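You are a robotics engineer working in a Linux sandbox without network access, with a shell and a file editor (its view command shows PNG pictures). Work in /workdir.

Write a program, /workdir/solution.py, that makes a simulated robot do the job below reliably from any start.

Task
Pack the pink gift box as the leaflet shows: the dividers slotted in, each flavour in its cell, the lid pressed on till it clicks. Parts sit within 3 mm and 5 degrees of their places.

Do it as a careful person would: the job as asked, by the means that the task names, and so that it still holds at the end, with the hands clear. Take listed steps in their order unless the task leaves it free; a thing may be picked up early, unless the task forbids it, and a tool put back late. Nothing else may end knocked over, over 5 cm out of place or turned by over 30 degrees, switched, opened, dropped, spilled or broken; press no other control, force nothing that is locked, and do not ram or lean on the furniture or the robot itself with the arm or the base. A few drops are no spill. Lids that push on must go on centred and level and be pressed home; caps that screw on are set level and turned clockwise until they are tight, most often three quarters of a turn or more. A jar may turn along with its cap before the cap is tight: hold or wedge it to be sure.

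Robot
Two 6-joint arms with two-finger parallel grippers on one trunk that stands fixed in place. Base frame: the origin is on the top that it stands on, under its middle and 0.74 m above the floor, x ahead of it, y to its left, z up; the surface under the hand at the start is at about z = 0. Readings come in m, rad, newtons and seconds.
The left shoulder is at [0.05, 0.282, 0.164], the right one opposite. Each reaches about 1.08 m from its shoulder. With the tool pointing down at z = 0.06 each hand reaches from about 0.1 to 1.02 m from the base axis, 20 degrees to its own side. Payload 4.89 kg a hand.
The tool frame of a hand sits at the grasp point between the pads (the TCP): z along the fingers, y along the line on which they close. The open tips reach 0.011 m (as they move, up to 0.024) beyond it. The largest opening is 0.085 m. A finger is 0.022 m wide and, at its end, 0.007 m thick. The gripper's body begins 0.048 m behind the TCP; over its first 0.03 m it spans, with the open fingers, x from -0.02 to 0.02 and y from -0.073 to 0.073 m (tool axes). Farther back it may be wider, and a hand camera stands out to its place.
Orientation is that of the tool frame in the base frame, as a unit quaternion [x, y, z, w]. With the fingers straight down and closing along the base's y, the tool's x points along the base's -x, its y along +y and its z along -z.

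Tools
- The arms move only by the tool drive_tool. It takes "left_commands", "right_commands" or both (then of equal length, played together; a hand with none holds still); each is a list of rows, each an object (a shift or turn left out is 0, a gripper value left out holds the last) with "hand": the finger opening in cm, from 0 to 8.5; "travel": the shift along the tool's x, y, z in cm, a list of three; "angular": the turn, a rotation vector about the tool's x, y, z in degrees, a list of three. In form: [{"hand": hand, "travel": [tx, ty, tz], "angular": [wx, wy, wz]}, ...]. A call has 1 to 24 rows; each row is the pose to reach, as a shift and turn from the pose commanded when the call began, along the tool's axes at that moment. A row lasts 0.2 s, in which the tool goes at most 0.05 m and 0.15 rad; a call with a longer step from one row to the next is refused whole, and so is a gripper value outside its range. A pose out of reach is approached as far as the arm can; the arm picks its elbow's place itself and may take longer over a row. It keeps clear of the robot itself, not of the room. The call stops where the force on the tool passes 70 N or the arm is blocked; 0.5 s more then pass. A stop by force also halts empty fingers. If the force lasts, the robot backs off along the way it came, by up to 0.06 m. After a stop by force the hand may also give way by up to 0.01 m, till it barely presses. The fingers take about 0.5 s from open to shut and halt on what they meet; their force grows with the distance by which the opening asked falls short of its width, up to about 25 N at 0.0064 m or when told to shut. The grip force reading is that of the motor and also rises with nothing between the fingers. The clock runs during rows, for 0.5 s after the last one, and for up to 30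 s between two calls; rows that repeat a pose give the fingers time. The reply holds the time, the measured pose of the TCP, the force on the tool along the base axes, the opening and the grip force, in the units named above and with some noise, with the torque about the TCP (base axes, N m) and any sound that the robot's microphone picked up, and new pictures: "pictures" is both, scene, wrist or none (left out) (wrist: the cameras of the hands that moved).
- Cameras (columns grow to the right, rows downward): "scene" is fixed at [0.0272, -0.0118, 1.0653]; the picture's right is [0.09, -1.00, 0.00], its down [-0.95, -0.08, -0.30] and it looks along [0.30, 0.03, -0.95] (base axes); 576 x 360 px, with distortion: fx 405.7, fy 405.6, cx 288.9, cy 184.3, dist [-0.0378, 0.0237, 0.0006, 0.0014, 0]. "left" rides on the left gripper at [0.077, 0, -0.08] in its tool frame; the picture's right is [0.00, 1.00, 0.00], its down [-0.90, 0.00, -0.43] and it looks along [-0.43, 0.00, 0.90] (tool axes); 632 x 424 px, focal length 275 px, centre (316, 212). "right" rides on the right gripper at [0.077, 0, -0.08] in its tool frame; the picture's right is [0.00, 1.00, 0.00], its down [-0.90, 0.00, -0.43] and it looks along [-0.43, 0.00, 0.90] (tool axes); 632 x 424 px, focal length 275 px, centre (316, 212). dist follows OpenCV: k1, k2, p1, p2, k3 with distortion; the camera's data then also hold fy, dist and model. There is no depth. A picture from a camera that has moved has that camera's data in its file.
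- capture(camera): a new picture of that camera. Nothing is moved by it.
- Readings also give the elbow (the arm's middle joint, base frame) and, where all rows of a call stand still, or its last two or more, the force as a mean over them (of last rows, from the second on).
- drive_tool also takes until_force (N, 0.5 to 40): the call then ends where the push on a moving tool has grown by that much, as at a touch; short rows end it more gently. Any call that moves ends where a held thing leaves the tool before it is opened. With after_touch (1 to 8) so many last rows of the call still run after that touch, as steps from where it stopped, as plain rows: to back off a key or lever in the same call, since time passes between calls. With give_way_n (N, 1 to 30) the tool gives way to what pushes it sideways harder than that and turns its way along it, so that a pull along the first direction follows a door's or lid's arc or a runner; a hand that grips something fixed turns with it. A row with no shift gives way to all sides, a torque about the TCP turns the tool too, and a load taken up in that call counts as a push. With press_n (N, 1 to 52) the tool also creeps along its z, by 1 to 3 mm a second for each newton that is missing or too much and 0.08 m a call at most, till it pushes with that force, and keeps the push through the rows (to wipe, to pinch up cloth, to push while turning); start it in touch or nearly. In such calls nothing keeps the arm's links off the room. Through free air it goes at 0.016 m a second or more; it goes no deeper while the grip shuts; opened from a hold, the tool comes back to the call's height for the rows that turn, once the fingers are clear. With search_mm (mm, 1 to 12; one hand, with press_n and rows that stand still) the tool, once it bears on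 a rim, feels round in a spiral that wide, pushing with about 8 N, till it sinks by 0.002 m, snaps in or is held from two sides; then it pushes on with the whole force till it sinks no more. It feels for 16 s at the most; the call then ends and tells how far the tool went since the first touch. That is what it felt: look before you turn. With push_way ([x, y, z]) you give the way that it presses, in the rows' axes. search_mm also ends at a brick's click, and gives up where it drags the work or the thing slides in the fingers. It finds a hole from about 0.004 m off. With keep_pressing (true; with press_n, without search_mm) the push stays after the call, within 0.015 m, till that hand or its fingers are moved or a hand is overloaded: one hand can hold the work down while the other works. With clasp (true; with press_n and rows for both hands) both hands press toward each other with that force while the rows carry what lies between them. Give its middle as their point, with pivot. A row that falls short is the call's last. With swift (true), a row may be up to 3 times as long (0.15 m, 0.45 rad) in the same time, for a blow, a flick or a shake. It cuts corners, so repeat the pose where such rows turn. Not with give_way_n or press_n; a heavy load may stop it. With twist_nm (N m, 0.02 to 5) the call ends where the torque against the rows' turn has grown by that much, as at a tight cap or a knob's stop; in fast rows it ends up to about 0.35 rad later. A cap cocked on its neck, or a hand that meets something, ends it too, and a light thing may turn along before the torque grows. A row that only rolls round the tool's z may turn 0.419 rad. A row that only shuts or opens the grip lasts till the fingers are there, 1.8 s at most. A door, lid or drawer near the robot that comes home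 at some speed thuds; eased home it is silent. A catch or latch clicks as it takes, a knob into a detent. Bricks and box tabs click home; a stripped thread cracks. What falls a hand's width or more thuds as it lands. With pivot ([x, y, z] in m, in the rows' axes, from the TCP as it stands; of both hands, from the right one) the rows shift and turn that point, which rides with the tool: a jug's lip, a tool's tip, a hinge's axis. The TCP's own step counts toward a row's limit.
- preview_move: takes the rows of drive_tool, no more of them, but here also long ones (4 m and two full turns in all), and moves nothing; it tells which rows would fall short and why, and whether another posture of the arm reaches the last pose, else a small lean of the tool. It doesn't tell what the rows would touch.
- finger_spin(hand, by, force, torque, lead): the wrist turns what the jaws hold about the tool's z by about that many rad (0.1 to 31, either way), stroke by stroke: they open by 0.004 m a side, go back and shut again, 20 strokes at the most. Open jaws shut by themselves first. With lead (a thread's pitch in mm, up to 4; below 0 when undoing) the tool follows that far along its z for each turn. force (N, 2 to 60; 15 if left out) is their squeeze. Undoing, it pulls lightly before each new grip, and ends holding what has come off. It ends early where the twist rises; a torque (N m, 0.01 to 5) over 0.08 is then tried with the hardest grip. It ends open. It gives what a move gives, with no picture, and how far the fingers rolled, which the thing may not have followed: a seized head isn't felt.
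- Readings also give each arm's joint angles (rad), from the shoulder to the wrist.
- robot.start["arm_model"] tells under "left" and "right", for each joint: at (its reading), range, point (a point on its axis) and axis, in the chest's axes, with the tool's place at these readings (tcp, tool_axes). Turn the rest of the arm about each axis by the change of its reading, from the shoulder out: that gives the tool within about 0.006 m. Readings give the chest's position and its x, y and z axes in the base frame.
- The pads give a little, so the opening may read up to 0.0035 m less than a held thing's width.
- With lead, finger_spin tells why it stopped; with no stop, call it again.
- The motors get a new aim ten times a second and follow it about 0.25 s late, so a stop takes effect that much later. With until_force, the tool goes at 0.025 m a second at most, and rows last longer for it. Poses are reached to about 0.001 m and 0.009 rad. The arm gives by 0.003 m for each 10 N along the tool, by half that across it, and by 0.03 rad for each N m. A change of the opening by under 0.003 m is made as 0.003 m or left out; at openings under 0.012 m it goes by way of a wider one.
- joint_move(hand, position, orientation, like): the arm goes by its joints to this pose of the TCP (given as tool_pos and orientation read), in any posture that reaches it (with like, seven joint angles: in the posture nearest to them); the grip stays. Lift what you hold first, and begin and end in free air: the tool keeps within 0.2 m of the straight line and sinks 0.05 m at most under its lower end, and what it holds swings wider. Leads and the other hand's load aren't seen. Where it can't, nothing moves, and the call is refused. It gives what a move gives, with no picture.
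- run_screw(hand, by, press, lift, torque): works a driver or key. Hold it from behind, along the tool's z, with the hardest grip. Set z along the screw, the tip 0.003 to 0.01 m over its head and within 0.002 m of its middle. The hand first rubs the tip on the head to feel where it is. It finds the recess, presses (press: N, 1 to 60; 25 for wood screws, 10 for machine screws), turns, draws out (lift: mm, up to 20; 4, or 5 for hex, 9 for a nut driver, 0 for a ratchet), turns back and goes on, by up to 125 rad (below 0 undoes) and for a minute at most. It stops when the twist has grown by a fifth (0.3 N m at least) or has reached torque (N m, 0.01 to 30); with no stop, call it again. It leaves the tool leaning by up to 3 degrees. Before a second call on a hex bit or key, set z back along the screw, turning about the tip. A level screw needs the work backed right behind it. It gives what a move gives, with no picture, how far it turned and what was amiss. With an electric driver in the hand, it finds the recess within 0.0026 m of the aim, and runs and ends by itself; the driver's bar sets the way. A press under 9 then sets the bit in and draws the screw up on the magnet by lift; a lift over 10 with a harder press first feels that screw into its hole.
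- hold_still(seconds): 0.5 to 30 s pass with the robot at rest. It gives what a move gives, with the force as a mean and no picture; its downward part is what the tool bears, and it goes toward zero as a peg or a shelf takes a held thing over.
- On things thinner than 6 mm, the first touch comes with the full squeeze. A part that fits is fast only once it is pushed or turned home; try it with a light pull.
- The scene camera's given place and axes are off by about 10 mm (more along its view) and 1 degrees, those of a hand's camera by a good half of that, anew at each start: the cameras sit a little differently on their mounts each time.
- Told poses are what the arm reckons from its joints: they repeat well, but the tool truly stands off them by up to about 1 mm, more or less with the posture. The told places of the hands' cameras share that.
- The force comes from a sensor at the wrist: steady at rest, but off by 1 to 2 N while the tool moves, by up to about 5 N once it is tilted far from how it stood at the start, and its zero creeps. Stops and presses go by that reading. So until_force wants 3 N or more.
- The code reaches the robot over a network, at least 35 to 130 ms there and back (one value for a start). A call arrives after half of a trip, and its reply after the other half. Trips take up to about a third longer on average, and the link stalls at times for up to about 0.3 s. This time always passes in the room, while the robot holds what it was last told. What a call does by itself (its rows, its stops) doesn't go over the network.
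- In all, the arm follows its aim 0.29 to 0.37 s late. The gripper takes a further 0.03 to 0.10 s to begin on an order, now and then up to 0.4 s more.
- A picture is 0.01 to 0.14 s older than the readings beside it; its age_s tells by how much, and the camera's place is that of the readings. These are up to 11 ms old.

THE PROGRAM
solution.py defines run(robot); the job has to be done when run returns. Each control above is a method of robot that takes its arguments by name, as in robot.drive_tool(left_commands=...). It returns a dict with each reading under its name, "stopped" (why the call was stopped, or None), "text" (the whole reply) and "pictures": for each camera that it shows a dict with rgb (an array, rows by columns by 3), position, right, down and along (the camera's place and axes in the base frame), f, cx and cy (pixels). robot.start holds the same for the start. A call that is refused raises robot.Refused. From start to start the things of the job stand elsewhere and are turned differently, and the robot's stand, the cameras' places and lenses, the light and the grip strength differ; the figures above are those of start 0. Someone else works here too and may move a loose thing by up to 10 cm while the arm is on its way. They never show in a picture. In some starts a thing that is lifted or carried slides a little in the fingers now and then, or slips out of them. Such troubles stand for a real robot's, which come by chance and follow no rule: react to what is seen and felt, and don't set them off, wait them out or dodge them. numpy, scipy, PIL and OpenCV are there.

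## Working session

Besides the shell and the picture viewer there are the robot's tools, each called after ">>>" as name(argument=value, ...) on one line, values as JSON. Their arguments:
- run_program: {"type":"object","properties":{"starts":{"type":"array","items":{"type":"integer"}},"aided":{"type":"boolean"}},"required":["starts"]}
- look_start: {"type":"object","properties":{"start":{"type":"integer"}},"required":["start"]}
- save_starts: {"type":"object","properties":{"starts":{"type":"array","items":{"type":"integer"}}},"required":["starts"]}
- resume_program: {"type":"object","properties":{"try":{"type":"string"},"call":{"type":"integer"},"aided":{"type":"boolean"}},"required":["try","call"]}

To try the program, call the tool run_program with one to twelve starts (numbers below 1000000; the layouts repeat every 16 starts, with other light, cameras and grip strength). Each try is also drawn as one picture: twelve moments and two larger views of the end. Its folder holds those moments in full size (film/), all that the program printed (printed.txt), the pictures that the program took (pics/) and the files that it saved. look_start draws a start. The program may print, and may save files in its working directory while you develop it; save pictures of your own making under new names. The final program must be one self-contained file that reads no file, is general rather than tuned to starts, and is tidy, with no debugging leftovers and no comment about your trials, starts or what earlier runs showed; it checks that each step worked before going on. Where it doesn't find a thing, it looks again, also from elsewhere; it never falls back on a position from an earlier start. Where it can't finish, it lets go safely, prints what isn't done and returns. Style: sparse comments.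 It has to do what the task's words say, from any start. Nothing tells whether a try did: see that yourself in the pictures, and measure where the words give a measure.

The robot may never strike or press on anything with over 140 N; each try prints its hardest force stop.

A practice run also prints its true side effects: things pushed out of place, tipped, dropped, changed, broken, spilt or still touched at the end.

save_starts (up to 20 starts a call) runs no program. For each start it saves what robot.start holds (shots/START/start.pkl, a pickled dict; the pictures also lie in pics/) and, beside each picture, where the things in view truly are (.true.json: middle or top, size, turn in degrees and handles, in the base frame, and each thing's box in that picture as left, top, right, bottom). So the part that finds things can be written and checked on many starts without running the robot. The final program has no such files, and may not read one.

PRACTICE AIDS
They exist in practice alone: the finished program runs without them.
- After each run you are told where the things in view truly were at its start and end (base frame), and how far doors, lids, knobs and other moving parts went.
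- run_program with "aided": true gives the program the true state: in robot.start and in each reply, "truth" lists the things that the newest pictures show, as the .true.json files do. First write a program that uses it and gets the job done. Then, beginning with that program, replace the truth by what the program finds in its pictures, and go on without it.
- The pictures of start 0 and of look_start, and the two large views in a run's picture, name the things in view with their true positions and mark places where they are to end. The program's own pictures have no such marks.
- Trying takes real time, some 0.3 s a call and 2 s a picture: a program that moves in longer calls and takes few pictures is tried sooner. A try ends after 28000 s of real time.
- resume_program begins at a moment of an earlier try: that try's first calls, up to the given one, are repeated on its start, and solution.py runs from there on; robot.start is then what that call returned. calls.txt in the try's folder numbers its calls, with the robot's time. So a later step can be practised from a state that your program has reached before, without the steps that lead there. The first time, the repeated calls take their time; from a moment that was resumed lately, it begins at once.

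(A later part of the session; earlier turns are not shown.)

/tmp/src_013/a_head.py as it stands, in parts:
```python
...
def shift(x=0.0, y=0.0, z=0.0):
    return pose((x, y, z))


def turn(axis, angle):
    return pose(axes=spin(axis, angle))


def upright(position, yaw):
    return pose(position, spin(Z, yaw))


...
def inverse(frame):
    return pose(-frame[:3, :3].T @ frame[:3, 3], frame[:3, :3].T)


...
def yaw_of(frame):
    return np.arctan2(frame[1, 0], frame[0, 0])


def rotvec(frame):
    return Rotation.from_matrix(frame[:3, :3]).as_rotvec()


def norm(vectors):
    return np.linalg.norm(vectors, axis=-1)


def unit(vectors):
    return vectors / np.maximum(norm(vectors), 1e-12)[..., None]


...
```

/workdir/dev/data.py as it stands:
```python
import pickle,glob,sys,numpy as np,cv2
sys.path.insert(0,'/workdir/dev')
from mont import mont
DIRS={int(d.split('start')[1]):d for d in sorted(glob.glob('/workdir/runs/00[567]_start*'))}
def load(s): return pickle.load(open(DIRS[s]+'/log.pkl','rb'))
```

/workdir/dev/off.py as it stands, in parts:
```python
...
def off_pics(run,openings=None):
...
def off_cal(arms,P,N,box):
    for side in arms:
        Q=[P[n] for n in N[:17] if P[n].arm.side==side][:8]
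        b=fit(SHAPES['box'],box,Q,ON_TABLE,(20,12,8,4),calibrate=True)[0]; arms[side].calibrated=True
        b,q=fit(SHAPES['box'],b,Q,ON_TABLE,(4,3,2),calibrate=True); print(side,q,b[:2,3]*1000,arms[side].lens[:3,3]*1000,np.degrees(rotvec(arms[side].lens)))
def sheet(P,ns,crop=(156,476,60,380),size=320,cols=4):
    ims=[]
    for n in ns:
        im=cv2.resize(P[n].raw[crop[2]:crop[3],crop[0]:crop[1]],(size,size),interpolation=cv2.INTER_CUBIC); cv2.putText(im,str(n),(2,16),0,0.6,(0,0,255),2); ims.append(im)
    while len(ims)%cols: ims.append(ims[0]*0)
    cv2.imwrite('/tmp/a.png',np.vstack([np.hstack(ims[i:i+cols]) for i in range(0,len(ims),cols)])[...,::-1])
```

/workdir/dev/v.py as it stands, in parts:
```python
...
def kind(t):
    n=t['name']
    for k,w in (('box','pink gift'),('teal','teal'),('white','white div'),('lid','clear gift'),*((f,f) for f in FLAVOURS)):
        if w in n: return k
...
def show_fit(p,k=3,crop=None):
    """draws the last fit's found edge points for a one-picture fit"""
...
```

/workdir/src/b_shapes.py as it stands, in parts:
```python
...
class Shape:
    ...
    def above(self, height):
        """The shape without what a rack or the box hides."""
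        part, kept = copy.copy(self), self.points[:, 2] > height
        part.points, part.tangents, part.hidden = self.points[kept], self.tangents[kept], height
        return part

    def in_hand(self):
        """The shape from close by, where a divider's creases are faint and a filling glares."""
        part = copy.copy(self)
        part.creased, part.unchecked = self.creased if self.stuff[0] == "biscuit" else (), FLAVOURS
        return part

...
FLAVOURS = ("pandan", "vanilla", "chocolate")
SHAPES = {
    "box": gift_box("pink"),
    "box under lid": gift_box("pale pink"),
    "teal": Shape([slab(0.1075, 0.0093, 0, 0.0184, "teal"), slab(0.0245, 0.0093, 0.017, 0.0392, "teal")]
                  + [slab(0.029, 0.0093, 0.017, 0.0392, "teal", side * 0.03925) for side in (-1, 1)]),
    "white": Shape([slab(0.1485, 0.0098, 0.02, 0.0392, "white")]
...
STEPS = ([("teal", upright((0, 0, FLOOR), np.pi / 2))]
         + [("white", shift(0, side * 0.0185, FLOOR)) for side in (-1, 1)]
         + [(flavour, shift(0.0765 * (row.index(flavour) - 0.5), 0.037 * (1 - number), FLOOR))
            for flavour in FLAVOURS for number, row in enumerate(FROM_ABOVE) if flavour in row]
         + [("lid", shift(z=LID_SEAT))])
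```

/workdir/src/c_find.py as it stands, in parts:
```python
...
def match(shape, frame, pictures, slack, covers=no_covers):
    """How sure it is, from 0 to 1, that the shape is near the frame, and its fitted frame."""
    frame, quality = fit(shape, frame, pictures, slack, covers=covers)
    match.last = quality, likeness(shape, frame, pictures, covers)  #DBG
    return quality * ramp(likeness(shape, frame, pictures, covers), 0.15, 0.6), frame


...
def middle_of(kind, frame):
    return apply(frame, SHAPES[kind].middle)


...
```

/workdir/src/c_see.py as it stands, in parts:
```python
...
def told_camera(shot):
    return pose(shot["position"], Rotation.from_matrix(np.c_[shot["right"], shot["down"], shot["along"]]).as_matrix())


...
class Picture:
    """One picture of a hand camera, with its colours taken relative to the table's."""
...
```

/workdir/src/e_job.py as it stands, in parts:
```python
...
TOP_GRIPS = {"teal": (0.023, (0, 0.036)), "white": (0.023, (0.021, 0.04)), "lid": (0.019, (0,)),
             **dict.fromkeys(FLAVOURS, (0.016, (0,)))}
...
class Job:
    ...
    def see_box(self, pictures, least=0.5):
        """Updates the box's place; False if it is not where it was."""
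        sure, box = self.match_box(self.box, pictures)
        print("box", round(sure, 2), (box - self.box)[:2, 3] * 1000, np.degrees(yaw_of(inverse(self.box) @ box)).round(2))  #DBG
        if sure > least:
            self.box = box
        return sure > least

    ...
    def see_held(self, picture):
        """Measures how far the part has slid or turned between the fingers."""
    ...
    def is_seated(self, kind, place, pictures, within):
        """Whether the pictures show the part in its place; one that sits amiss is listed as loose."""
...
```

View /tmp/a.png

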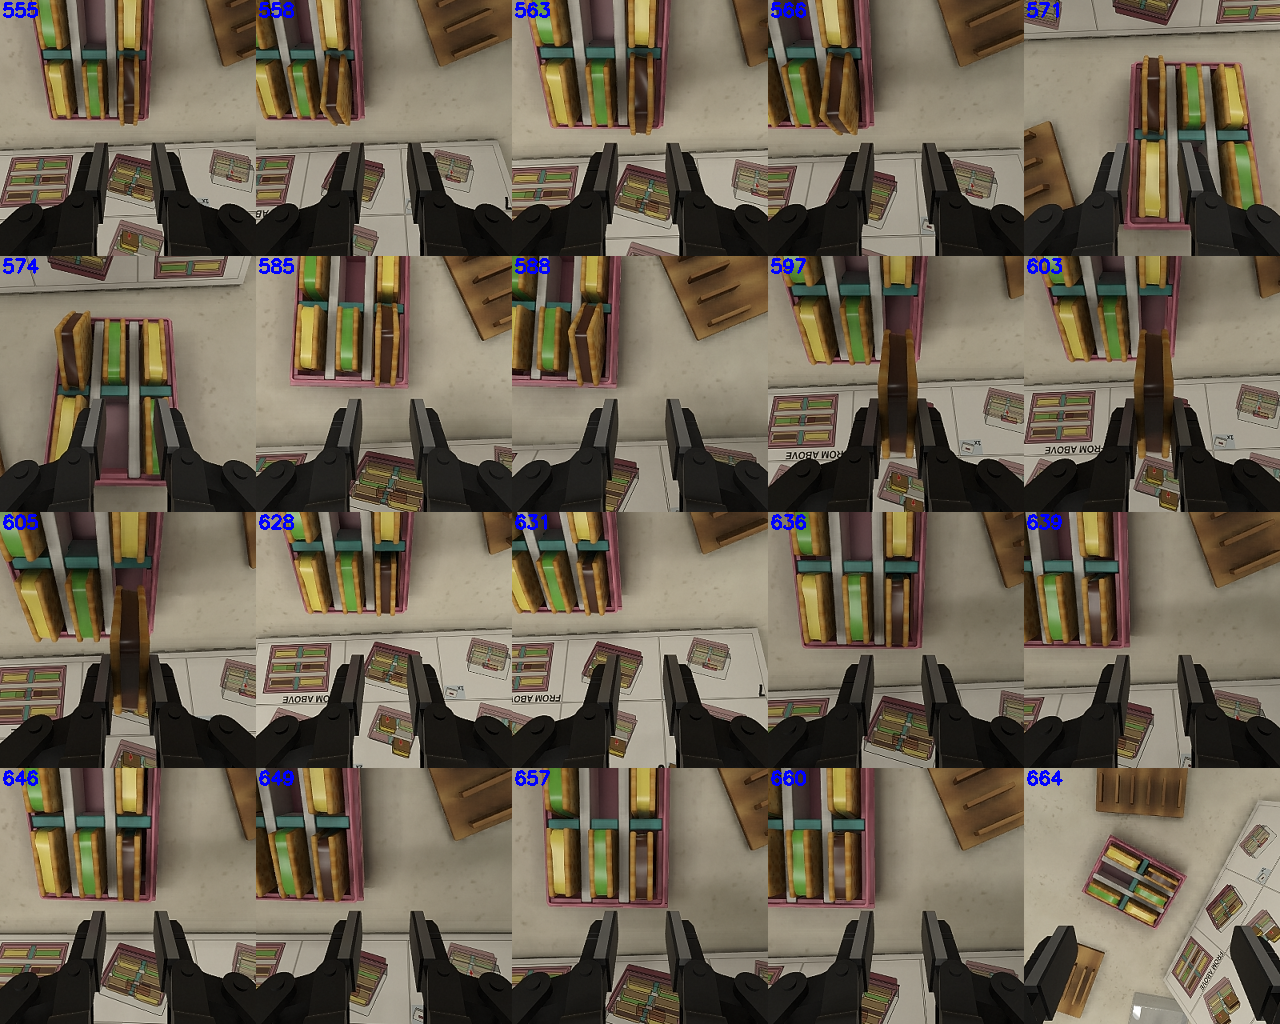

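```bash
cd /workdir/dev && python - <<'EOF'
from off import *
arms,P,N=off_pics('022_start38')
off_cal(arms,P,N,upright((0.339,-0.036,0),np.radians(-7)))
j=Job.__new__(Job); j.loose={k:[] for k in TOP_GRIPS}; j.kind='chocolate'; j.held=None
j.box=upright((0.339,-0.037,0),np.radians(-7.5)); 
for name,(k,pl) in enumerate(STEPS): print(name,k,(j.box@pl)[:2,3]*1000,(j.box@turn(Z,np.pi)@pl)[:2,3]*1000)
for flip in (0,np.pi):
    if norm((j.box@turn(Z,flip)@STEPS[7][1])[:2,3]-(0.383,-0.009))<0.01: j.box=j.box@turn(Z,flip)
j.packed={i:STEPS[i] for i in range(7)}
for a,b in ((555,558),(628,631),(636,639),(646,649),(657,660)):
    for n in (a,b): P[n].opening=0.028 if n in(555,558,628,631) else 0.03
    print(a,end=' '); j.see_box([P[a],P[b]]); print(j.box[:2,3]*1000,np.degrees(yaw_of(j.box)))
    for s in (3,4,5,6,7): j.is_seated(*STEPS[s],[P[a],P[b]],0.0035)
EOF
sed -n '440,660p' ../runs/022_start38/calls.txt | awk '{printf "%s:%s:%s ", $1,$2,substr($4,1,3)}'
```

```text
left 0.9920649498806958 [338.61 -35.72] [-0.44 -6.71 -4.47] [-0.95 -0.23 -0.12]
right 0.986151105931416 [340.06 -35.96] [ 1.13 -1.18  9.16] [ 0.27 -0.27 -0.25]
0 teal [339. -37.] [339. -37.]
1 white [336.59 -55.34] [341.41 -18.66]
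2 white [341.41 -18.66] [336.59 -55.34]
3 pandan [376.92 -41.99] [301.08 -32.01]
4 pandan [296.25 -68.69] [381.75  -5.31]
5 vanilla [305.91   4.68] [372.09 -78.68]
6 vanilla [372.09 -78.68] [305.91   4.68]
7 chocolate [381.75  -5.31] [296.25 -68.69]
8 chocolate [301.08 -32.01] [376.92 -41.99]
9 lid [339. -37.] [339. -37.]
555 box 0.95 [-0.29 -0.24] 0.07
[338.71 -37.24] -7.425813101546466
seated pandan 0.82 [-1.33 -0.49 -1.7 ] [ 0.09 -0.2   0.35]
seated pandan 0.8 [-1.58 -1.31 -2.6 ] [ 0.13 -0.07  0.69]
seated vanilla 0.94 [-1.13 -0.38 -1.13] [ 0.04  0.24 -0.76]
seated vanilla 0.69 [-2.23  1.2   1.56] [-0.   -2.38 -0.85]
seated chocolate 0.58 [-1.19 -0.56  4.68] [ 0.01 -1.62  0.06]
628 box 0.93 [-0.15 -0.02] 0.0
[338.56 -37.26] -7.425586701656486
seated pandan 0.8 [-1.26 -0.91 -3.63] [0.1  0.39 0.37]
seated pandan 0.78 [-2.02 -1.14 -1.72] [0.14 0.34 0.57]
seated vanilla 0.92 [-1.09 -0.25 -0.6 ] [ 0.09 -1.6   0.07]
seated vanilla 0.76 [-1.5  -1.26 -3.11] [ 0.17 -1.38  0.45]
seated chocolate 0.82 [ 0.81 -1.79 -3.2 ] [ 0.07 -0.36  0.56]
636 box 0.99 [-0.33  0.12] 0.11
[338.23 -37.15] -7.320329080647057
seated pandan 0.76 [-1.57 -0.18 -2.22] [ 0.06 -1.2   0.14]
seated pandan 0.78 [-1.35 -0.33 -0.77] [ 0.1  -1.19  0.87]
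seated vanilla 0.88 [-0.54 -0.44 -1.45] [ 0.02 -0.21 -0.51]
seated vanilla 0.78 [-2.74 -0.31 -1.19] [ 0.16 -1.05  0.17]
seated chocolate 0.71 [ 1.05 -1.7  -3.6 ] [ 0.11 -1.76  0.08]
646 box 0.98 [ 0.06 -0.08] -0.02
[338.29 -37.23] -7.3432805321404055
seated pandan 0.76 [-2.04  0.06  0.72] [ 0.04 -0.22  1.15]
seated pandan 0.78 [-1.33 -0.81 -1.61] [ 0.08 -0.97  0.61]
seated vanilla 0.81 [-0.77 -0.49 -1.06] [ 0.04 -0.31 -0.44]
seated vanilla 0.73 [-2.35 -0.59 -2.03] [ 0.18 -1.42  0.76]
seated chocolate 0.74 [-0.11 -1.68 -1.11] [ 0.12 -0.24  0.15]
657 box 1.0 [-0.06  0.17] 0.06
[338.23 -37.06] -7.281245599517015
seated pandan 0.77 [-2.53 -0.9  -3.04] [0.08 0.03 1.17]
seated pandan 0.84 [-1.86 -1.17 -2.05] [ 0.05 -0.49  0.54]
seated vanilla 0.92 [-0.72 -0.4  -1.22] [ 0.05 -0.22 -0.37]
seated vanilla 0.72 [-2.91 -0.64 -1.73] [ 0.14 -0.66  0.34]
seated chocolate 0.8 [-0.21 -2.06 -0.42] [ 0.08  0.09 -0.04]
440:681.6:dri 441:681.7:pre 442:681.8:cap 443:683.0:dri 444:684.3:dri 445:684.4:pre 446:685.6:dri 447:685.8:pre 448:685.8:cap 449:688.8:dri 450:688.9:cap 451:691.4:dri 452:693.8:dri 453:696.2:dri 454:698.6:dri 455:701.0:dri 456:703.4:dri 457:705.8:dri 458:708.2:dri 459:710.6:dri 460:713.1:dri 461:714.7:dri 462:716.1:dri 463:717.5:dri 464:718.9:dri 465:719.0:cap 466:719.1:pre 467:720.6:dri 468:720.7:cap 469:722.6:dri 470:722.7:pre 471:726.7:dri 472:726.8:pre 473:726.9:cap 474:727.1:pre 475:728.5:dri 476:728.6:cap 477:730.3:dri 478:734.7:dri 479:736.4:dri 480:737.8:dri 481:739.2:dri 482:739.3:pre 483:743.3:dri 484:743.4:pre 485:743.5:cap 486:744.7:dri 487:745.9:dri 488:746.0:pre 489:747.2:dri 490:747.3:pre 491:747.4:cap 492:750.4:dri 493:750.5:cap 494:753.0:dri 495:755.5:dri 496:757.9:dri 497:760.0:dri 498:761.5:dri 499:763.2:dri 500:765.4:dri 501:766.9:dri 502:768.3:dri 503:769.7:dri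 504:771.1:dri 505:771.2:cap 506:771.4:pre 507:772.8:dri 508:772.9:cap 509:774.6:dri 510:774.7:pre 511:776.1:dri 512:776.2:pre 513:776.3:cap 514:776.5:pre 515:777.9:dri 516:778.0:cap 517:782.7:pre 518:787.7:dri 519:789.5:dri 520:789.7:pre 521:789.8:cap 522:790.0:pre 523:791.4:dri 524:791.5:cap 525:797.5:dri 526:801.2:dri 527:802.8:dri 528:803.9:dri 529:805.0:dri 530:805.6:pre 531:810.6:dri 532:812.6:dri 533:812.7:pre 534:812.8:cap 535:813.0:pre 536:814.4:dri 537:814.5:cap 538:820.5:dri 539:824.9:dri 540:826.4:dri 541:827.8:dri 542:829.2:dri 543:829.3:pre 544:831.5:dri 545:831.6:pre 546:831.7:cap 547:832.9:dri 548:834.1:dri 549:834.2:pre 550:835.4:dri 551:835.5:pre 552:835.6:cap 553:838.6:dri 554:838.7:cap 555:841.4:dri 556:843.8:dri 557:846.2:dri 558:848.6:dri 559:850.4:dri 560:851.8:dri 561:853.2:dri 562:855.0:dri 563:856.3:dri 564:857.9:dri 565:859.5:dri 566:861.1:dri 567:862.7:dri 568:864.5:dri 569:866.1:dri 570:867.7:dri 571:870.1:dri 572:871.5:dri 573:872.9:dri 574:874.3:dri 575:875.7:dri 576:875.8:cap 577:876.0:pre 578:877.4:dri 579:877.5:cap 580:879.1:dri 581:879.2:pre 582:880.9:dri 583:881.0:pre 584:881.1:cap 585:881.3:pre 586:882.7:dri 587:882.8:cap 588:888.6:dri 589:892.5:dri 590:894.0:dri 591:894.5:pre 592:895.7:dri 593:895.8:pre 594:895.9:cap 595:896.1:pre 596:897.5:dri 597:897.6:cap 598:903.1:dri 599:906.4:dri 600:908.0:dri 601:908.4:pre 602:909.8:dri 603:909.9:pre 604:910.0:cap 605:910.2:pre 606:911.6:dri 607:911.7:cap 608:917.5:dri 609:917.6:pre 610:920.4:dri 611:920.5:cap 612:920.6:pre 613:923.5:dri 614:923.5:cap 615:923.7:pre 616:926.5:dri 617:926.6:cap 618:935.2:dri 619:935.3:pre 620:940.4:dri 621:943.8:dri 622:943.9:pre 623:944.0:cap 624:944.2:pre 625:945.6:dri 626:945.7:cap 627:951.9:dri 628:952.0:pre 629:956.2:dri 630:956.3:cap 631:956.4:pre 632:959.2:dri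 633:959.3:cap 634:959.5:pre 635:962.3:dri 636:962.4:cap 637:971.5:dri 638:971.6:pre 639:975.0:dri 640:975.1:pre 641:975.2:cap 642:975.4:pre 643:976.8:dri 644:976.9:cap 645:982.9:dri 646:987.4:dri 647:989.5:dri 648:990.9:dri 649:992.3:dri 650:992.4:pre 651:996.4:dri 652:996.5:pre 653:996.6:cap 654:997.8:dri 655:999.0:dri 656:999.1:pre 657:1000.3:dri 658:1000.4:pre 659:1000.5:cap 660:1003.4:dri 
```

```bash
cd /workdir/dev && cat >> off.py <<'EOF'
def timeline(run,N,lo,hi):
    L=[l.split() for l in open(f'/workdir/runs/{run}/calls.txt')]; it=iter(N); out=[]; t0=0; cur=0
    for l in L:
        t=float(l[1])
        if l[3].startswith('cap'):
            cur=next(it,0); s='[%d/%s]'%(cur,l[0])
        elif l[3].startswith('pre'): s=''
        else: s='%.1f'%(t-t0)
        t0=t
        if lo<=cur<=hi and s: out.append(s)
    print(' '.join(out))
EOF
python - <<'EOF'
from off import *
arms,P,N=off_pics('022_start38')
timeline('022_start38',N,240,690)
off_cal(arms,P,N,upright((0.339,-0.036,0),np.radians(-7)))
box=upright((0.3387,-0.0372,0),np.radians(-7.43)); seat=box@STEPS[7][1]
for a,b in ((555,558),(563,566),(571,574),(585,588)):
  for n in (a,b): P[n].opening=0.03
  print(a,end=' ')
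  for high in (0,0.008,0.016,0.024,0.032):
    s,f=match(SHAPES['chocolate'].above(0.047),seat@shift(z=high),[P[a],P[b]],(0.003,0.003,0.004,0.01,0.05,0.05))
    print('%.2f'%s,((middle_of('chocolate',inverse(seat)@f)-SHAPES['chocolate'].middle)*1000).round(),np.degrees(rotvec(inverse(seat)@f))[1].round(),end=' | ')
  print()
sheet(P,[522,525,534,540,542,555,558,566],crop=(196,436,90,410),size=320,cols=4)
EOF
```

```text
[255/220] 1.4 [258/223] 2.0 4.0 [263/228] 1.4 [266/231] 1.7 4.4 2.4 1.4 1.4 4.0 [276/240] 2.9 [278/242] 2.5 2.5 2.4 2.4 1.2 1.7 2.4 2.4 2.4 2.4 2.4 2.4 1.9 1.4 1.4 1.4 [297/259] 1.5 [300/262] 2.0 4.1 [305/267] 1.5 [308/270] 1.7 4.4 2.3 1.4 1.4 4.0 [318/279] 2.7 [320/281] 2.5 2.5 2.3 2.5 1.3 1.6 1.4 2.1 1.4 1.6 1.4 1.8 1.4 2.0 1.5 1.6 1.4 1.4 1.2 2.6 [343/303] 2.8 [347/306] 2.8 [350/309] 3.0 [354/313] 3.0 [356/315] 2.6 2.4 2.4 2.5 1.5 1.8 1.5 1.6 1.4 1.4 1.5 1.4 1.3 1.6 1.3 1.7 1.2 1.4 1.2 2.6 [379/337] 2.8 [382/340] 2.8 [385/343] 3.0 [390/347] 2.9 [392/349] 2.6 2.4 2.4 2.4 1.6 1.6 1.5 1.8 1.5 1.8 1.5 1.8 1.5 1.6 1.4 1.8 1.6 1.4 1.2 2.6 [415/371] 2.8 [418/374] 2.9 [421/377] 1.8 3.8 5.0 2.9 1.4 1.4 1.5 1.7 1.3 [435/390] 1.4 [438/393] 5.6 4.4 2.1 1.4 1.5 3.6 [448/402] 2.7 [450/404] 2.7 2.4 2.4 2.4 1.4 1.4 2.4 2.4 1.7 1.4 2.4 2.4 2.5 2.4 1.4 1.4 1.4 [469/422] 1.4 [472/425] 1.9 4.0 [477/430] 1.5 [480/433] 1.8 4.4 2.4 1.4 1.5 4.0 [489/442] 1.2 1.3 1.2 [495/448] 3.0 [498/450] 2.5 2.4 2.4 2.4 2.4 2.4 2.4 2.4 2.4 2.5 1.6 1.4 1.4 1.4 [513/465] 1.5 [516/468] 1.9 4.0 [522/473] 1.4 [525/476] 1.7 4.4 1.7 1.4 1.4 4.0 [534/485] 1.2 1.2 1.2 [540/491] 3.0 [542/493] 2.5 2.5 2.4 2.1 1.5 1.7 2.2 1.5 1.4 1.4 1.4 [555/505] 1.4 [558/508] 1.7 1.4 [563/513] 1.4 [566/516] 5.0 1.8 [571/521] 1.4 [574/524] 6.0 3.7 1.6 1.1 1.1 5.0 2.0 [585/534] 1.4 [588/537] 6.0 4.4 1.5 1.4 1.4 2.2 [597/546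] 1.2 1.2 1.2 [603/552] 3.0 [605/554] 2.7 2.4 2.4 2.4 1.8 1.4 1.4 1.8 1.3 1.6 1.6 1.6 1.6 1.8 1.6 1.6 2.4 1.4 1.4 1.4 1.4 [628/576] 1.4 [631/579] 1.6 1.7 [636/584] 1.4 [639/587] 5.8 3.9 1.5 1.2 [646/594] 1.4 [649/597] 5.5 3.3 1.6 1.4 [657/604] 1.4 [660/607] 5.8 2.8 [664/611] 2.9 [667/614] 2.8 [670/617] 8.6 5.1 3.4 [676/623] 1.4 [679/626] 6.2 4.2 [684/630] 2.8 [687/633] 2.8 [690/636] 9.1 3.4
left 0.9920649498806958 [338.61 -35.72] [-0.44 -6.71 -4.47] [-0.95 -0.23 -0.12]
right 0.986151105931416 [340.06 -35.96] [ 1.13 -1.18  9.16] [ 0.27 -0.27 -0.25]
555 0.51 [-1. -1.  5.] -1.0 | 0.58 [ 1. -1.  6.] -0.0 | 0.57 [-0. -1.  8.] 0.0 | 0.36 [ 4. -1. 19.] 2.0 | 0.29 [ 5. -1. 23.] 3.0 | 
563 0.53 [-1. -0.  6.] -3.0 | 0.52 [ 1. -0.  5.] 1.0 | 0.45 [ 3. -0. 11.] 2.0 | 0.32 [ 1. -1. 21.] 1.0 | 0.31 [-0. -1. 24.] -1.0 | 
571 0.58 [-2. -1.  5.] -2.0 | 0.53 [ 1. -1.  5.] 1.0 | 0.43 [ 2. -1. 13.] 1.0 | 0.32 [ 4. -1. 21.] 2.0 | 0.25 [ 4. -1. 24.] 2.0 | 
585 0.58 [-0.  0.  5.] 0.0 | 0.52 [-3.  0.  8.] -1.0 | 0.50 [-2.  0. 11.] -1.0 | 0.49 [ 1. -0. 20.] 0.0 | 0.46 [ 1. -0. 22.] 0.0 | 
```

View /tmp/a.png

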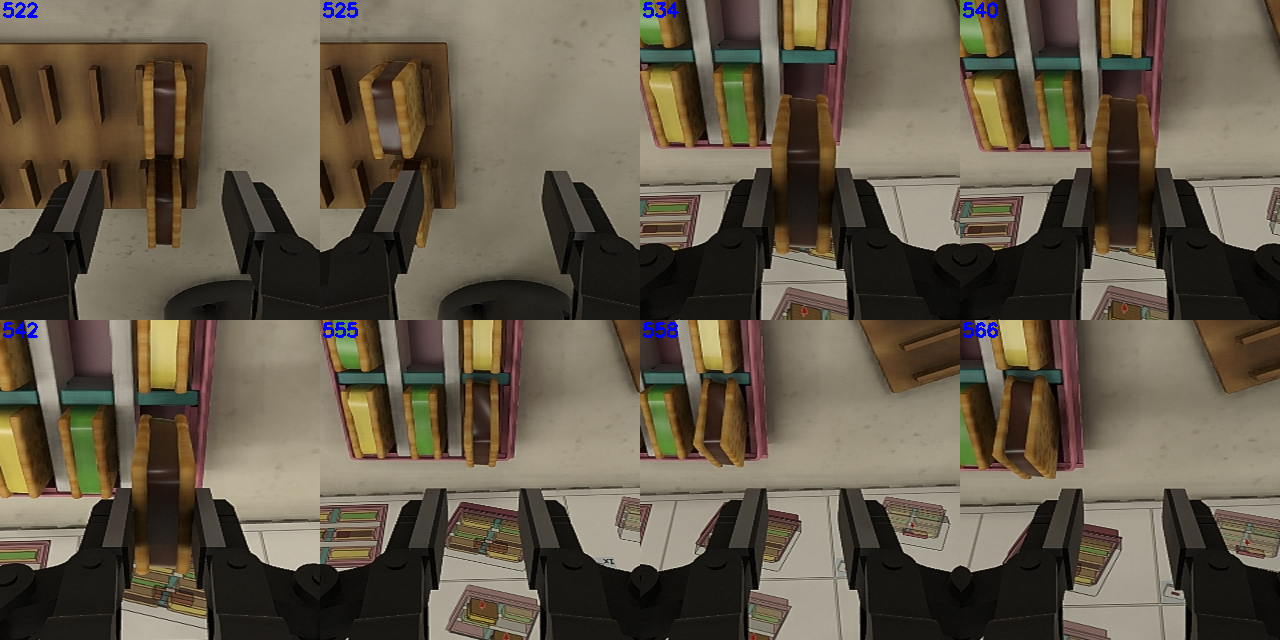

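```bash
cd /workdir && python dev/res.py 015 016 | cut -c1-420; for d in runs/015_* runs/016_* runs/021_*; do awk -v d=$d '/^==/{k=$2} /   in /{ if (k!="teal" && k!="white" && k!="lid") {sub(/.*   in /,""); if ($1>3) print d,k,$0}}' $d/out.txt; done | cut -c1-150 | head -50
```

```text
015_start10 |teal R taps1 |whit R |whit R <29/138 ODD 145 drive_tool [('heard', 'thud')]> <29/138 STOP stopped in row 4 (right hand): the held thing left the tool; the > <29/138 white: it slipped out of the fingers> R |pand R P2 |pand L |vani L |vani L |choc L |choc L |lid L box0.72 <80/441 sought box 0.49339583723698277 [0.12 0.16]> <83/450 sought box 0.3831513452793059 [0.12 0.16]> <87/462 sought box 0.578748492690
015_start13 |teal Lf taps7 |whit Lf |whit Lf |pand Lf |pand Lf |vani Lf |vani Lf taps1 |choc Lf |choc Lf |lid Lf snap@31.14 box0.7 <75/444 END cpu 28 real 826>
015_start3 |teal R taps7 |whit R taps4 |whit R taps9 |pand R taps1 |pand Rf |vani Rf |vani Rf |choc Rf |choc Rf |lid Rf snap@22.98 box0.71 <75/465 END cpu 28 real 859>
015_start8 |teal R taps3 |whit R |whit R <29/142 STOP stopped in row 3 (right hand): the held thing left the tool; the > <29/142 white: it slipped out of the fingers> Re taps41 |pand L |pand L |vani L |vani L |choc L |choc L |lid L <81/534 STOP stopped in row 3 (left hand): the held thing left the tool; the c> <81/534 lid: it slipped out of the fingers> L snap@22.1 box0.76 <88/586 END cpu 34 real 1107>
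016_start0 |teal Lf <17/75 STOP None ["row 15 (row 15: the arm would meet the robot's body; short> <17/75 missed [0.13 1.15 0.56] [-0.47 -0.12 -6.08]> <17/75 teal: the fingers did not get it> Lf taps2 P2 |whit Lf |whit Lf |pand Lf |pand Lf |vani Lf |vani Lf |choc Lf |choc Lf |lid Lf snap@23.58 box0.74 <77/453 END cpu 33 real 952>
016_start11 |teal R held0.64 held0.57 held0.57 |whit R |whit R taps3 |pand Rf |pand Rf |vani Rf |vani Rf |choc Rf |choc Rf held0.59 held0.59 |lid Rf box0.75 snap@19.23 box0.5 <75/432 END cpu 34 real 919>
016_start14 |teal R taps1 |whit R |whit R R |pand R |pand Rf |vani Rf |vani Rf |choc Rf |choc Rf |lid Rf snap@22.87 <77/434 END cpu 33 real 924>
016_start2 |teal R P6 |whit R |whit R |pand R |pand R |vani R |vani R |choc R |choc R held0.39 held0.42 <66/368 chocolate: it does not sit in the fingers as it should> R held0.46 held0.46 held0.32 held0.32 <70/395 chocolate: it does not sit in the fingers as it should> R <72/413 ODD 420 drive_tool [('heard', 'thud')]> <72/413 STOP stopped in row 4 (right hand): the held thing left the tool; the > <72/413 chocolate: i
016_start4 |teal R |whit L <23/105 ODD 112 drive_tool [('the right upper arm leant on something, up to 5 > |whit L taps2 |pand L |pand L box0.69 <46/239 sought box 0.9753029944576143 [ 0.18 -0.05]> box0.76 box0.78 |vani L box0.72 <56/288 sought box 0.9696413509091462 [ 0.18 -0.05]> box0.79 |vani L |choc L box0.68 <72/373 sought box 0.9614875596281945 [ 0.18 -0.05]> box0.76 |choc L |lid L <84/440 missed [-0.27 0.14 0.
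016_start5 |teal R |whit R |whit R taps1 |pand R |pand Rf |vani Rf box0.76 |vani Rf |choc Rf |choc Rf |lid Rf snap@25.09 box0.79 <75/427 END cpu 32 real 925>
016_start7 |teal Lf |whit Lf taps5 |whit Lf |pand Lf |pand Lf |vani Lf |vani Lf |choc Lf held0.56 held0.63 held0.63 taps2 |choc Lf |lid Lf snap@15.62 box0.79 <77/455 END cpu 34 real 1095>
016_start9 |teal Lf |whit Lf <23/104 STOP stopped in row 3 (left hand): the held thing left the tool; the c> <23/104 white: it slipped out of the fingers> Lf |whit Lf |pand Lf |pand Lf |vani Lf |vani Lf |choc Lf |choc Rf held0.63 |lid Rf snap@18.73 box0.7 <80/455 END cpu 35 real 968>
runs/015_start13 vanilla 32.0 [-0.71 -0.19 36.77] [ 0.09  0.04 -0.04] [0.  0.3 0.1] False
runs/015_start3 pandan 32.0 [-0.72 -0.32 37.01] [-0.1   0.43  0.29] [ 0.2 -0.4  0.9] False
runs/016_start7 chocolate 26.0 [-0.69  0.05 32.15] [0.22 0.36 0.11] [-0.1  0.4  0. ] False
runs/016_start7 chocolate 21.1 [ 1.43  0.44 23.11] [ 0.05 -0.01  0.22] [ 0.97 -2.25 -0.1 ] False
```

```bash
cd /workdir/dev && cat > k28.py <<'EOF'
from v import *
import io,contextlib
for d in sorted(sum((glob.glob('/workdir/runs/'+a+'*') for a in sys.argv[1:]),[])):
    run=os.path.basename(d); L=pickle.load(open(d+'/log.pkl','rb')); out=[]
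    for i,l in enumerate(L):
        if l['name']!='pack' or l['truth'] is None: continue
        k,pl=STEPS[len(l['packed'])]
        if k not in FLAVOURS: continue
        tb=[t for t in l['truth'] if kind(t)=='box']
        if not tb: continue
        B=upright([*tb[0]['centre'][:2],0],np.radians(tb[0]['yaw'])); 
        if B[:3,0]@l['box'][:3,0]<0: B=B@turn(Z,np.pi)
        seat=B@pl; t=min((t for t in l['truth'] if kind(t)==k),key=lambda t:norm(t['centre'][:2]-seat[:2,3]))
        tool=told_camera(l['pic'])@inverse(l['mount']); ax=unit(tool[:2,0]); ay=unit(tool[:2,1])
        e=(t['centre'][:2]-seat[:2,3])*1000; eb=(l['box'][:2,3]-B[:2,3])*1000
        out.append('%s%4.1f,%4.1f(%4.1f)'%(l['side'][0],e@ax,e@ay,eb@ax))
    print(run[4:].ljust(8),' '.join(out))
    print('        ',*['%s %s %s'%(s,(m[:3,3]*1000).round(1),np.degrees(rotvec(m)).round(1)) for s,m in L[0]['final'].items()], L[0]['mount'][:3,3]*1000)
print(tb[0])
EOF
python k28.py 015 016
```

```text
start10  r 1.0,-0.2( 0.1) l 1.0,-0.2(-0.4) l 0.0, 0.6( 0.1) l 0.0, 0.6(-0.3) l 2.3,-0.9( 0.5) l 1.9, 0.1( 0.2)
         right [ 3.7 -1.8 -7.6] [-0.1 -0.3  0.6] left [-9.   2.4  2.1] [0.6 0.  0.2] [ 76.44  -0.19 -79.55]
start13  l 0.9, 1.3( 0.2) l-0.2, 0.8( 0.2) l 0.5,-0.5( 0.1) l 1.5, 1.3( 0.1) l 1.4, 1.1( 0.5) l 1.1,-0.4( 0.4)
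         right [-0.3 -4.9  6.4] [ 0.8 -0.4  0.1] left [-0.9  4.9  8.6] [0.4 0.4 0.3] [ 76.2  -0.3 -79.4]
start3   r 1.8, 1.5( 0.3) r 0.9,-0.1(-0.2) r 1.3, 0.6(-0.1) r 1.5, 1.6( 0.7) r 2.1, 0.4( 0.3) r 1.1,-0.2( 0.1)
         right [ 3.   0.2 15.4] [-0.3 -0.  -0.2] left [5.  7.5 9.1] [ 0.7 -0.3  0.2] [ 76.2    0.39 -79.6 ]
start8   l 0.8,-0.8(-1.3) l 0.9,-0.8(-0.8) l 1.3,-0.1(-1.3) l 0.7,-0.1(-1.1) l 3.0,-0.7(-0.9) l 2.1,-0.6(-0.8)
         right [ 1.4  3.1 -0.8] [-0.   0.4 -0.2] left [-6.4 -0.2 -7. ] [-0.1  0.6 -0. ] [ 76.7  -0.7 -79.6]
start0   l 1.3, 0.1( 0.2) l 0.9,-0.3(-0.3) l 0.6,-0.1(-0.2) l 0.7, 0.7(-0.2) l 1.3, 0.7(-0.1) l 0.6,-0.7(-0.0)
         right [ 2.2 -6.7  2.8] [-1.  -0.4 -0.4] left [0.5 0.  4.5] [ 0.4 -0.4  0.3] [ 77.6   -0.76 -79.4 ]
start11  r 1.1, 0.2( 1.9) r 0.6, 0.9( 1.9) r-0.4, 1.4( 1.5) r 1.6, 0.4( 1.6) r 0.7, 1.0( 1.9) r 2.1, 1.4( 1.9)
         right [8.8 0.8 1.4] [-0.3  0.   0.1] left [-1.9 -4.   2.8] [-0.  -0.8 -0.1] [ 77.6   0.7 -79.3]
start14  r 0.6, 0.0(-0.4) r-0.1,-0.0(-0.2) r 0.0,-0.7(-0.4) r-0.0, 0.7(-0.1) r 1.3,-0.6(-0.4) r 0.6,-0.7(-0.6)
         right [  3.9   1.3 -21.9] [-0.3 -0.1 -0.3] left [9.1 6.3 2.3] [-0.1 -0.  -0.3] [ 77.54   0.06 -79.86]
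start2   r 1.3,-0.2( 0.8) r 1.0,-0.2( 1.0) r 1.4,-0.3( 0.8) r 1.1, 1.4( 0.9) r 1.3, 0.4( 1.1)
         right [-6.  -5.1 -3. ] [ 0.8  0.1 -0.1] left [3.1 3.4 7.3] [ 0.1 -0.6  0.4] [ 76.3  -0.1 -79.4]
start4   l 2.2, 0.0( 0.7) l 1.7, 0.0( 1.0) l 2.7, 0.0( 0.4) l 3.3, 1.0( 0.8) l 2.2, 1.0( 0.2) l 1.7, 0.0( 0.4)
         right [-6.  -3.2  6.4] [-0.2  0.1 -0.5] left [0.9 3.6 0.3] [ 0.1 -0.7 -0. ] [ 76.8  -0.7 -79.8]
start5   r 2.0, 0.3( 0.0) r 1.7,-0.6(-0.1) r 1.0, 0.0(-0.2) r 0.4,-0.5( 0.2) r 2.3,-0.7( 0.4) r 1.6,-0.7( 0.2)
         right [-0.4 -2.8  0.7] [ 0.5 -0.  -0.2] left [-2.4  0.5 -3.8] [ 0.5  0.  -0.2] [ 76.6  -0.7 -79.5]
start7   l 2.0, 0.6( 0.6) l 0.9,-0.3( 0.6) l 0.1,-0.4(-0.4) l 1.4, 1.4( 0.4) l 3.5, 0.3( 0.3) l 2.0, 0.3( 1.0)
         right [0.  1.3 7.1] [0.2 0.1 0.2] left [ -4.1  -3.  -11.9] [-0.3  0.5  0.4] [ 76.7    0.86 -79.5 ]
start9   l 2.6,-0.7( 0.3) l 0.9,-0.1( 0.2) l 0.6, 0.3(-0.1) l 0.2,-0.9( 0.0) l 1.3,-0.3( 0.3) r 3.2, 0.1( 0.7)
         right [-0.6  3.7  9.3] [-0.   0.3 -0.1] left [1.1 1.5 4.7] [-0.2 -0.5  0.3] [ 77.9  -0.3 -79.7]
{'name': 'pink gift box', 'centre': [0.243, -0.001, 0.023], 'size': [0.164, 0.123, 0.046], 'yaw': 53.0, 'tilt': 0, 'foot_top_z': [0.0, 0.046]}
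```

```bash
cd /workdir/dev && cat > k29.py <<'EOF'
from v import *
import io,contextlib
def build():
    C=[]
    for d in sorted(sum((glob.glob('/workdir/runs/'+a+'*') for a in ('015','016')),[])):
        run=os.path.basename(d); L=pickle.load(open(d+'/log.pkl','rb'))
        for i,l in enumerate(L):
            if l['name']!='pack' or l['truth'] is None: continue
            k,pl=STEPS[len(l['packed'])]
            if k not in FLAVOURS or L[i-1]['name']!='bring': continue
            j=max(n for n in range(i) if L[n]['name']=='side_view')
            keep=lambda l:{**l,'loose':None}
            C.append(dict(run=run,k=k,pl=pl,i=i,pick=[keep(L[j-1]),keep(L[j])],bring=[keep(L[i-2]),keep(L[i-1])],check=[keep(L[i]),keep(L[i+1])]))
    pickle.dump(C,open('crk.pkl','wb'))
def mk(l):
    a=types.SimpleNamespace(mount=l['mount'],lens=l['final'][l['side']],calibrated=True,side=l['side'])
    p=Picture(a,l['pic'],l['opening']); p.raw=l['pic']['rgb']; p.log=l; return p
def near(l,k,pt): return min((t for t in l['truth'] if kind(t)==k),key=lambda t:norm(t['centre']-pt))
def cases():
    if not os.path.exists('crk.pkl'): build()
    return pickle.load(open('crk.pkl','rb'))
def held(p,k,hold):
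    j=Job.__new__(Job); j.held=k,hold; j.arm=types.SimpleNamespace()
    with contextlib.redirect_stdout(io.StringIO()) as o: j.see_held(p)
    return j.held[1],float(o.getvalue().split('\n')[-2].split()[1])
if __name__=='__main__':
  R=collections.defaultdict(list)
  for c in cases():
    k=c['k']; a,b=map(mk,c['bring']); row=[]
    h0=a.log['held'][1]; h1=b.log['held'][1]; h2,q=held(b,k,h1)
    for p,h in ((a,h0),(a,h1),(b,h2)):
        m=middle_of(k,p.tool@h); t=near(p.log,k,m); row+=list((t['centre']-m)@p.tool[:3,:3]*1000)
    R[k].append(row+[q,np.degrees(rotvec(inverse(h0)@h2))[1],t['tilt']])
    if len(sys.argv)>1: print(c['run'],k[:4],np.array(R[k][-1]).round(1))
  for k in R: print(k,'mean',np.mean(R[k],0).round(1),'\n   sd',np.std(R[k],0).round(1))
EOF
python k29.py 1
```

```text
015_start10 pand [ 0.1 -1.1 -1.3  0.7 -0.8 -2.4  1.1  0.4 -2.5  0.8  0.1 90. ]
015_start10 pand [ 0.  -0.5 -0.5  1.3 -0.6 -1.6  2.  -0.3 -1.5  0.8 -0.1 90. ]
015_start10 vani [-0.1 -0.  -0.4  0.3 -0.1 -1.   0.4  0.3 -1.7  0.7 -0.1 90. ]
015_start10 vani [ 0.  -0.6 -0.4  1.  -0.8 -1.3  1.4  0.1 -0.9  0.8 -0.4 90. ]
015_start10 choc [ 0.  -0.  -0.4  0.7 -0.3 -1.2  0.8 -0.5 -2.3  0.9 -0.5 90. ]
015_start10 choc [ 0.2 -0.5  1.8  1.8 -0.8 -2.5  1.  -0.4 -1.4  0.8 -0.4 90. ]
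015_start13 pand [-0.5  0.5 -0.1  0.6  0.8 -1.8  0.7  0.9 -1.3  0.9  0.1 90. ]
015_start13 pand [ 0.1  0.1  2.3  1.2  0.5 -2.   0.3  1.  -2.   0.8 -0.1 90. ]
015_start13 vani [ 0.2  0.3 -0.8  0.5  0.5 -1.2  0.4  0.3 -1.   0.8 -0.2 90. ]
015_start13 vani [-0.9  0.6  0.6  1.1  0.9 -1.4  0.7  0.8 -1.6  0.8 -1.2 90. ]
015_start13 choc [-0.4  0.3  3.9  0.4  0.4 -1.9  0.5  0.2 -1.3  0.9 -0.5 90. ]
015_start13 choc [-0.3  0.3  0.4  1.1  0.5 -1.3  0.4  0.6 -1.3  0.8 -0.5 90. ]
015_start3 pand [-0.6  0.3 -0.4  1.   0.8 -1.9  2.   0.3 -1.9  0.9  0.2 89. ]
015_start3 pand [ 0.8  0.1 -0.9  1.6  0.5 -1.2  1.4  0.1 -1.   0.8 -0.1 90. ]
015_start3 vani [ 0.3 -0.1 -0.9  1.7  0.4 -1.8  1.5  0.9 -0.8  0.7 -0.  90. ]
015_start3 vani [ 0.4 -0.1 -1.   1.9  0.4 -1.7  1.1  0.4 -1.3  0.7  0.1 91. ]
015_start3 choc [-0.6 -0.5  0.4  1.7 -0.  -1.7  1.4  0.5 -2.1  0.8 -0.6 90. ]
015_start3 choc [ 0.3  0.2  0.5  2.2  0.7 -3.8  0.8  0.2 -1.7  0.7 -0.3 90. ]
015_start8 pand [ 0.4 -0.4 -0.5  2.3  0.4 -1.8  2.2  1.1 -1.   0.8  0.3 90. ]
015_start8 pand [ 0.   0.2 -1.3  1.5  1.  -2.   1.5  1.4 -2.5  0.8  0.1 90. ]
015_start8 vani [ 0.8 -0.5  5.6  1.5  0.5 -0.7  2.3  0.9 -2.8  0.8 -0.1 90. ]
015_start8 vani [ 0.5  0.2 -1.1  2.6  0.8 -5.5  2.8  0.6 -4.7  0.8  0.4 89. ]
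015_start8 choc [ 0.3  0.  -0.5  3.4  0.5 -6.2  3.   0.3 -6.2  0.8  0.4 90. ]
015_start8 choc [ 0.4 -0.3 -1.3  1.9  0.5 -2.7  1.4  0.6 -1.7  0.9 -0.3 90. ]
016_start0 pand [-1.4 -1.1  0.4  0.9 -0.6 -1.6  0.8 -0.  -1.8  0.8  0.1 90. ]
016_start0 pand [-0.2 -0.8  0.1  1.2 -0.2 -1.   0.9  0.4 -1.1  0.8  0.1 90. ]
016_start0 vani [ 0.1 -1.  -0.7  1.1 -0.4 -1.   0.7 -0.1 -0.8  0.8 -0.  90. ]
016_start0 vani [ 0.3 -1.1 -0.5  1.4 -0.6 -1.9  0.9  0.1 -2.4  0.8  0.1 90. ]
016_start0 choc [-0.6 -0.4 -0.4  0.8  0.1 -2.   1.4 -0.4 -1.2  0.8  0.  90. ]
016_start0 choc [-0.7 -0.4  0.3  2.2  0.2 -2.   1.1  0.2 -1.9  0.7 -0.  90. ]
016_start11 pand [-2.1 -0.2 -0.  -1.3 -0.  -1.3 -0.6 -0.  -1.3  0.9 -0.  90. ]
016_start11 pand [-2.1 -0.1  5.6 -0.7 -0.  -2.1 -0.3 -0.3 -1.6  0.9  0.  90. ]
016_start11 vani [-2.5  0.1  0.2 -1.7  0.3 -0.7 -1.8  0.2 -0.5  0.8 -0.  90. ]
016_start11 vani [-2.7  0.1  1.2 -1.2  0.4 -1.2 -0.5  0.5 -0.9  0.8  0.  90. ]
016_start11 choc [-1.8  0.1 -0.1 -0.8  0.2 -1.4 -1.1  0.2 -1.4  0.8 -0.  90. ]
016_start11 choc [-2.   0.7  0.  -1.   0.8 -1.3 -1.4 -0.4 -1.2  0.6  0.  91. ]
016_start14 pand [-1.  -0.  -0.3  1.1 -0.5 -1.8  0.6 -1.1 -1.   0.9  0.1 90. ]
016_start14 pand [ 0.4 -0.2 -0.9  1.2 -0.6 -1.9  1.2 -0.4 -2.2  0.8 -0.  90. ]
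016_start14 vani [-0.1  0.  -1.6  0.8 -0.5 -2.   1.7 -0.6 -1.6  0.8 -0.  90. ]
016_start14 vani [-0.4  0.2 -0.   1.1 -0.4 -2.1  0.2 -0.2 -0.4  0.8 -0.  90. ]
016_start14 choc [ 0.8 -0.4 -1.2  1.6 -0.9 -2.5  1.2 -0.1 -3.2  0.8 -0.1 90. ]
016_start14 choc [ 0.1 -0.5 -0.7  1.4 -1.1 -2.2  1.6 -0.6 -2.3  0.7  0.  90. ]
016_start2 pand [-1.  -1.1 -0.7  0.6 -0.8 -1.7  0.1 -0.3 -0.9  0.8  0.1 90. ]
016_start2 pand [-0.9 -1.1  5.6 -0.1 -0.8 -1.1 -0.   0.  -1.8  0.7  0.  90. ]
016_start2 vani [-1.7 -1.2  0.5 -0.3 -0.9 -0.7 -0.7 -0.5 -1.5  0.7 -0.  90. ]
016_start2 vani [-1.  -0.5 -0.1 -0.2 -0.2 -0.5  0.  -0.1 -1.   0.8 -0.  90. ]
016_start2 choc [-1.1 -0.8 -0.8 -0.5 -0.5 -1.9 -0.4 -0.5 -1.6  0.8 -0.  90. ]
016_start4 pand [ 0.7 -0.1 -0.5  2.2  0.8 -2.8  1.8  1.4 -2.7  0.7  0.  89. ]
016_start4 pand [ 1.7  0.5 -2.7  2.   0.6 -2.9  1.   0.8 -1.9  0.7  0.  90. ]
016_start4 vani [ 2.1  0.9 -2.5  2.   0.9 -2.5  1.9  1.  -2.5  0.7  0.  90. ]
016_start4 vani [ 0.9  0.3 -0.4  2.1  1.3 -2.1  1.5  1.4 -2.2  0.7  0.  90. ]
016_start4 choc [ 1.6  1.4 -2.6  1.7  1.5 -2.6  1.3  1.  -2.4  0.6 -0.  90. ]
016_start4 choc [-0.6 -0.2 -1.3  2.   0.8 -3.6  2.2  1.  -3.3  0.8 -0.1 90. ]
016_start5 pand [-0.6 -1.3 -0.4  1.3 -0.8 -2.   1.4 -1.2 -1.7  0.8 -0.  90. ]
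016_start5 pand [ 0.9 -1.2 -1.   1.8 -0.7 -1.5  0.9 -0.8 -2.2  0.8  0.  91. ]
016_start5 vani [ 0.4 -1.7 -0.9  1.  -1.2 -1.4  0.8 -0.6 -1.5  0.8  0.  90. ]
016_start5 vani [ 0.1 -0.9 -0.4  0.8 -0.4 -0.9  1.1 -1.  -1.2  0.8  0.1 90. ]
016_start5 choc [ 0.3 -2.2 -1.   1.5 -1.7 -1.9  1.7 -0.4 -2.1  0.8 -0.1 90. ]
016_start5 choc [ 0.3 -1.2 -1.5  1.3 -0.8 -1.8  1.5 -0.9 -1.2  0.8 -0.  90. ]
016_start7 pand [-1.6 -0.8  0.7  1.2 -2.  -1.8  0.8 -1.7 -2.3  0.8 -0.1 90. ]
016_start7 pand [-1.1 -0.1 -0.6  0.3 -1.3 -1.   1.  -1.8 -1.7  0.8 -0.  90. ]
016_start7 vani [ 0.5  2.1 -0.9  1.5  1.1 -1.5  1.3  1.1 -1.   0.8  0.  90. ]
016_start7 vani [-0.2 -0.2 -1.9  0.6 -1.3 -1.6 -0.1 -1.1 -0.7  0.8  0.  90. ]
016_start7 choc [ 0.6 -1.6 -1.6  1.1 -1.7 -3.7 -3.2 -2.1 -1.3  0.6  0.  91. ]
016_start7 choc [-0.3  0.  -0.6  0.9 -1.2 -2.   0.4 -1.6 -1.6  0.8 -0.  90. ]
016_start9 pand [ 0.1 -0.9  0.2  1.4 -0.5 -1.7  1.3 -0.1 -1.8  0.8  0.2 90. ]
016_start9 pand [-0.4 -0.2  7.2  1.1  0.2 -1.7  0.6 -0.4 -2.   0.8  0.1 90. ]
016_start9 vani [-0.4 -1.1 -0.6  1.  -0.6 -1.5  0.2 -0.5 -1.1  0.8  0.  90. ]
016_start9 vani [-0.6 -1.2 -0.2  1.  -0.7 -1.8  0.6 -0.3 -1.7  0.7  0.  90. ]
016_start9 choc [-0.1 -0.3  0.1  1.4  0.1 -2.4  1.   0.3 -2.   0.8  0.  90. ]
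016_start9 choc [ 0.5  1.1 -0.4  2.   0.7 -1.9  2.2 -0.2 -1.5  0.6 -0.  90. ]
pandan mean [-0.3 -0.4  0.4  1.  -0.2 -1.8  0.9 -0.  -1.7  0.8  0.  90. ] 
   sd [0.9 0.6 2.4 0.8 0.7 0.5 0.7 0.9 0.5 0.  0.1 0.4]
vanilla mean [-0.2 -0.2 -0.3  0.9 -0.  -1.6  0.8  0.1 -1.5  0.8 -0.1 90. ] 
   sd [1.  0.8 1.5 1.  0.7 1.  1.  0.7 0.9 0.  0.3 0.3]
chocolate mean [-0.1 -0.2 -0.3  1.2 -0.1 -2.4  0.8 -0.1 -2.   0.8 -0.1 90.1] 
   sd [0.8 0.8 1.3 1.  0.8 1.1 1.3 0.7 1.1 0.1 0.2 0.3]
```

```bash
cd /workdir/dev && python - <<'EOF'
from k29 import *
C=cases(); ims=[]
for n in (0,22,58,64):
    c=C[n]; k=c['k']; a,b=map(mk,c['bring']); h0=a.log['held'][1]
    s,f=match(SHAPES[k].in_hand(),b.tool@h0,[b],(1e-6,0.001,1e-6,0,1e-6,0.01))
    print(c['run'],k,s); ims.append(show_fit(b,4,(276,356,160,370)))
cv2.imwrite('/tmp/a.png',np.hstack(ims)[...,::-1])
EOF
```

```text
015_start10 pandan 0.790594
015_start8 chocolate 0.5151267
016_start5 chocolate 0.74564123
016_start7 chocolate 0.7462686
```

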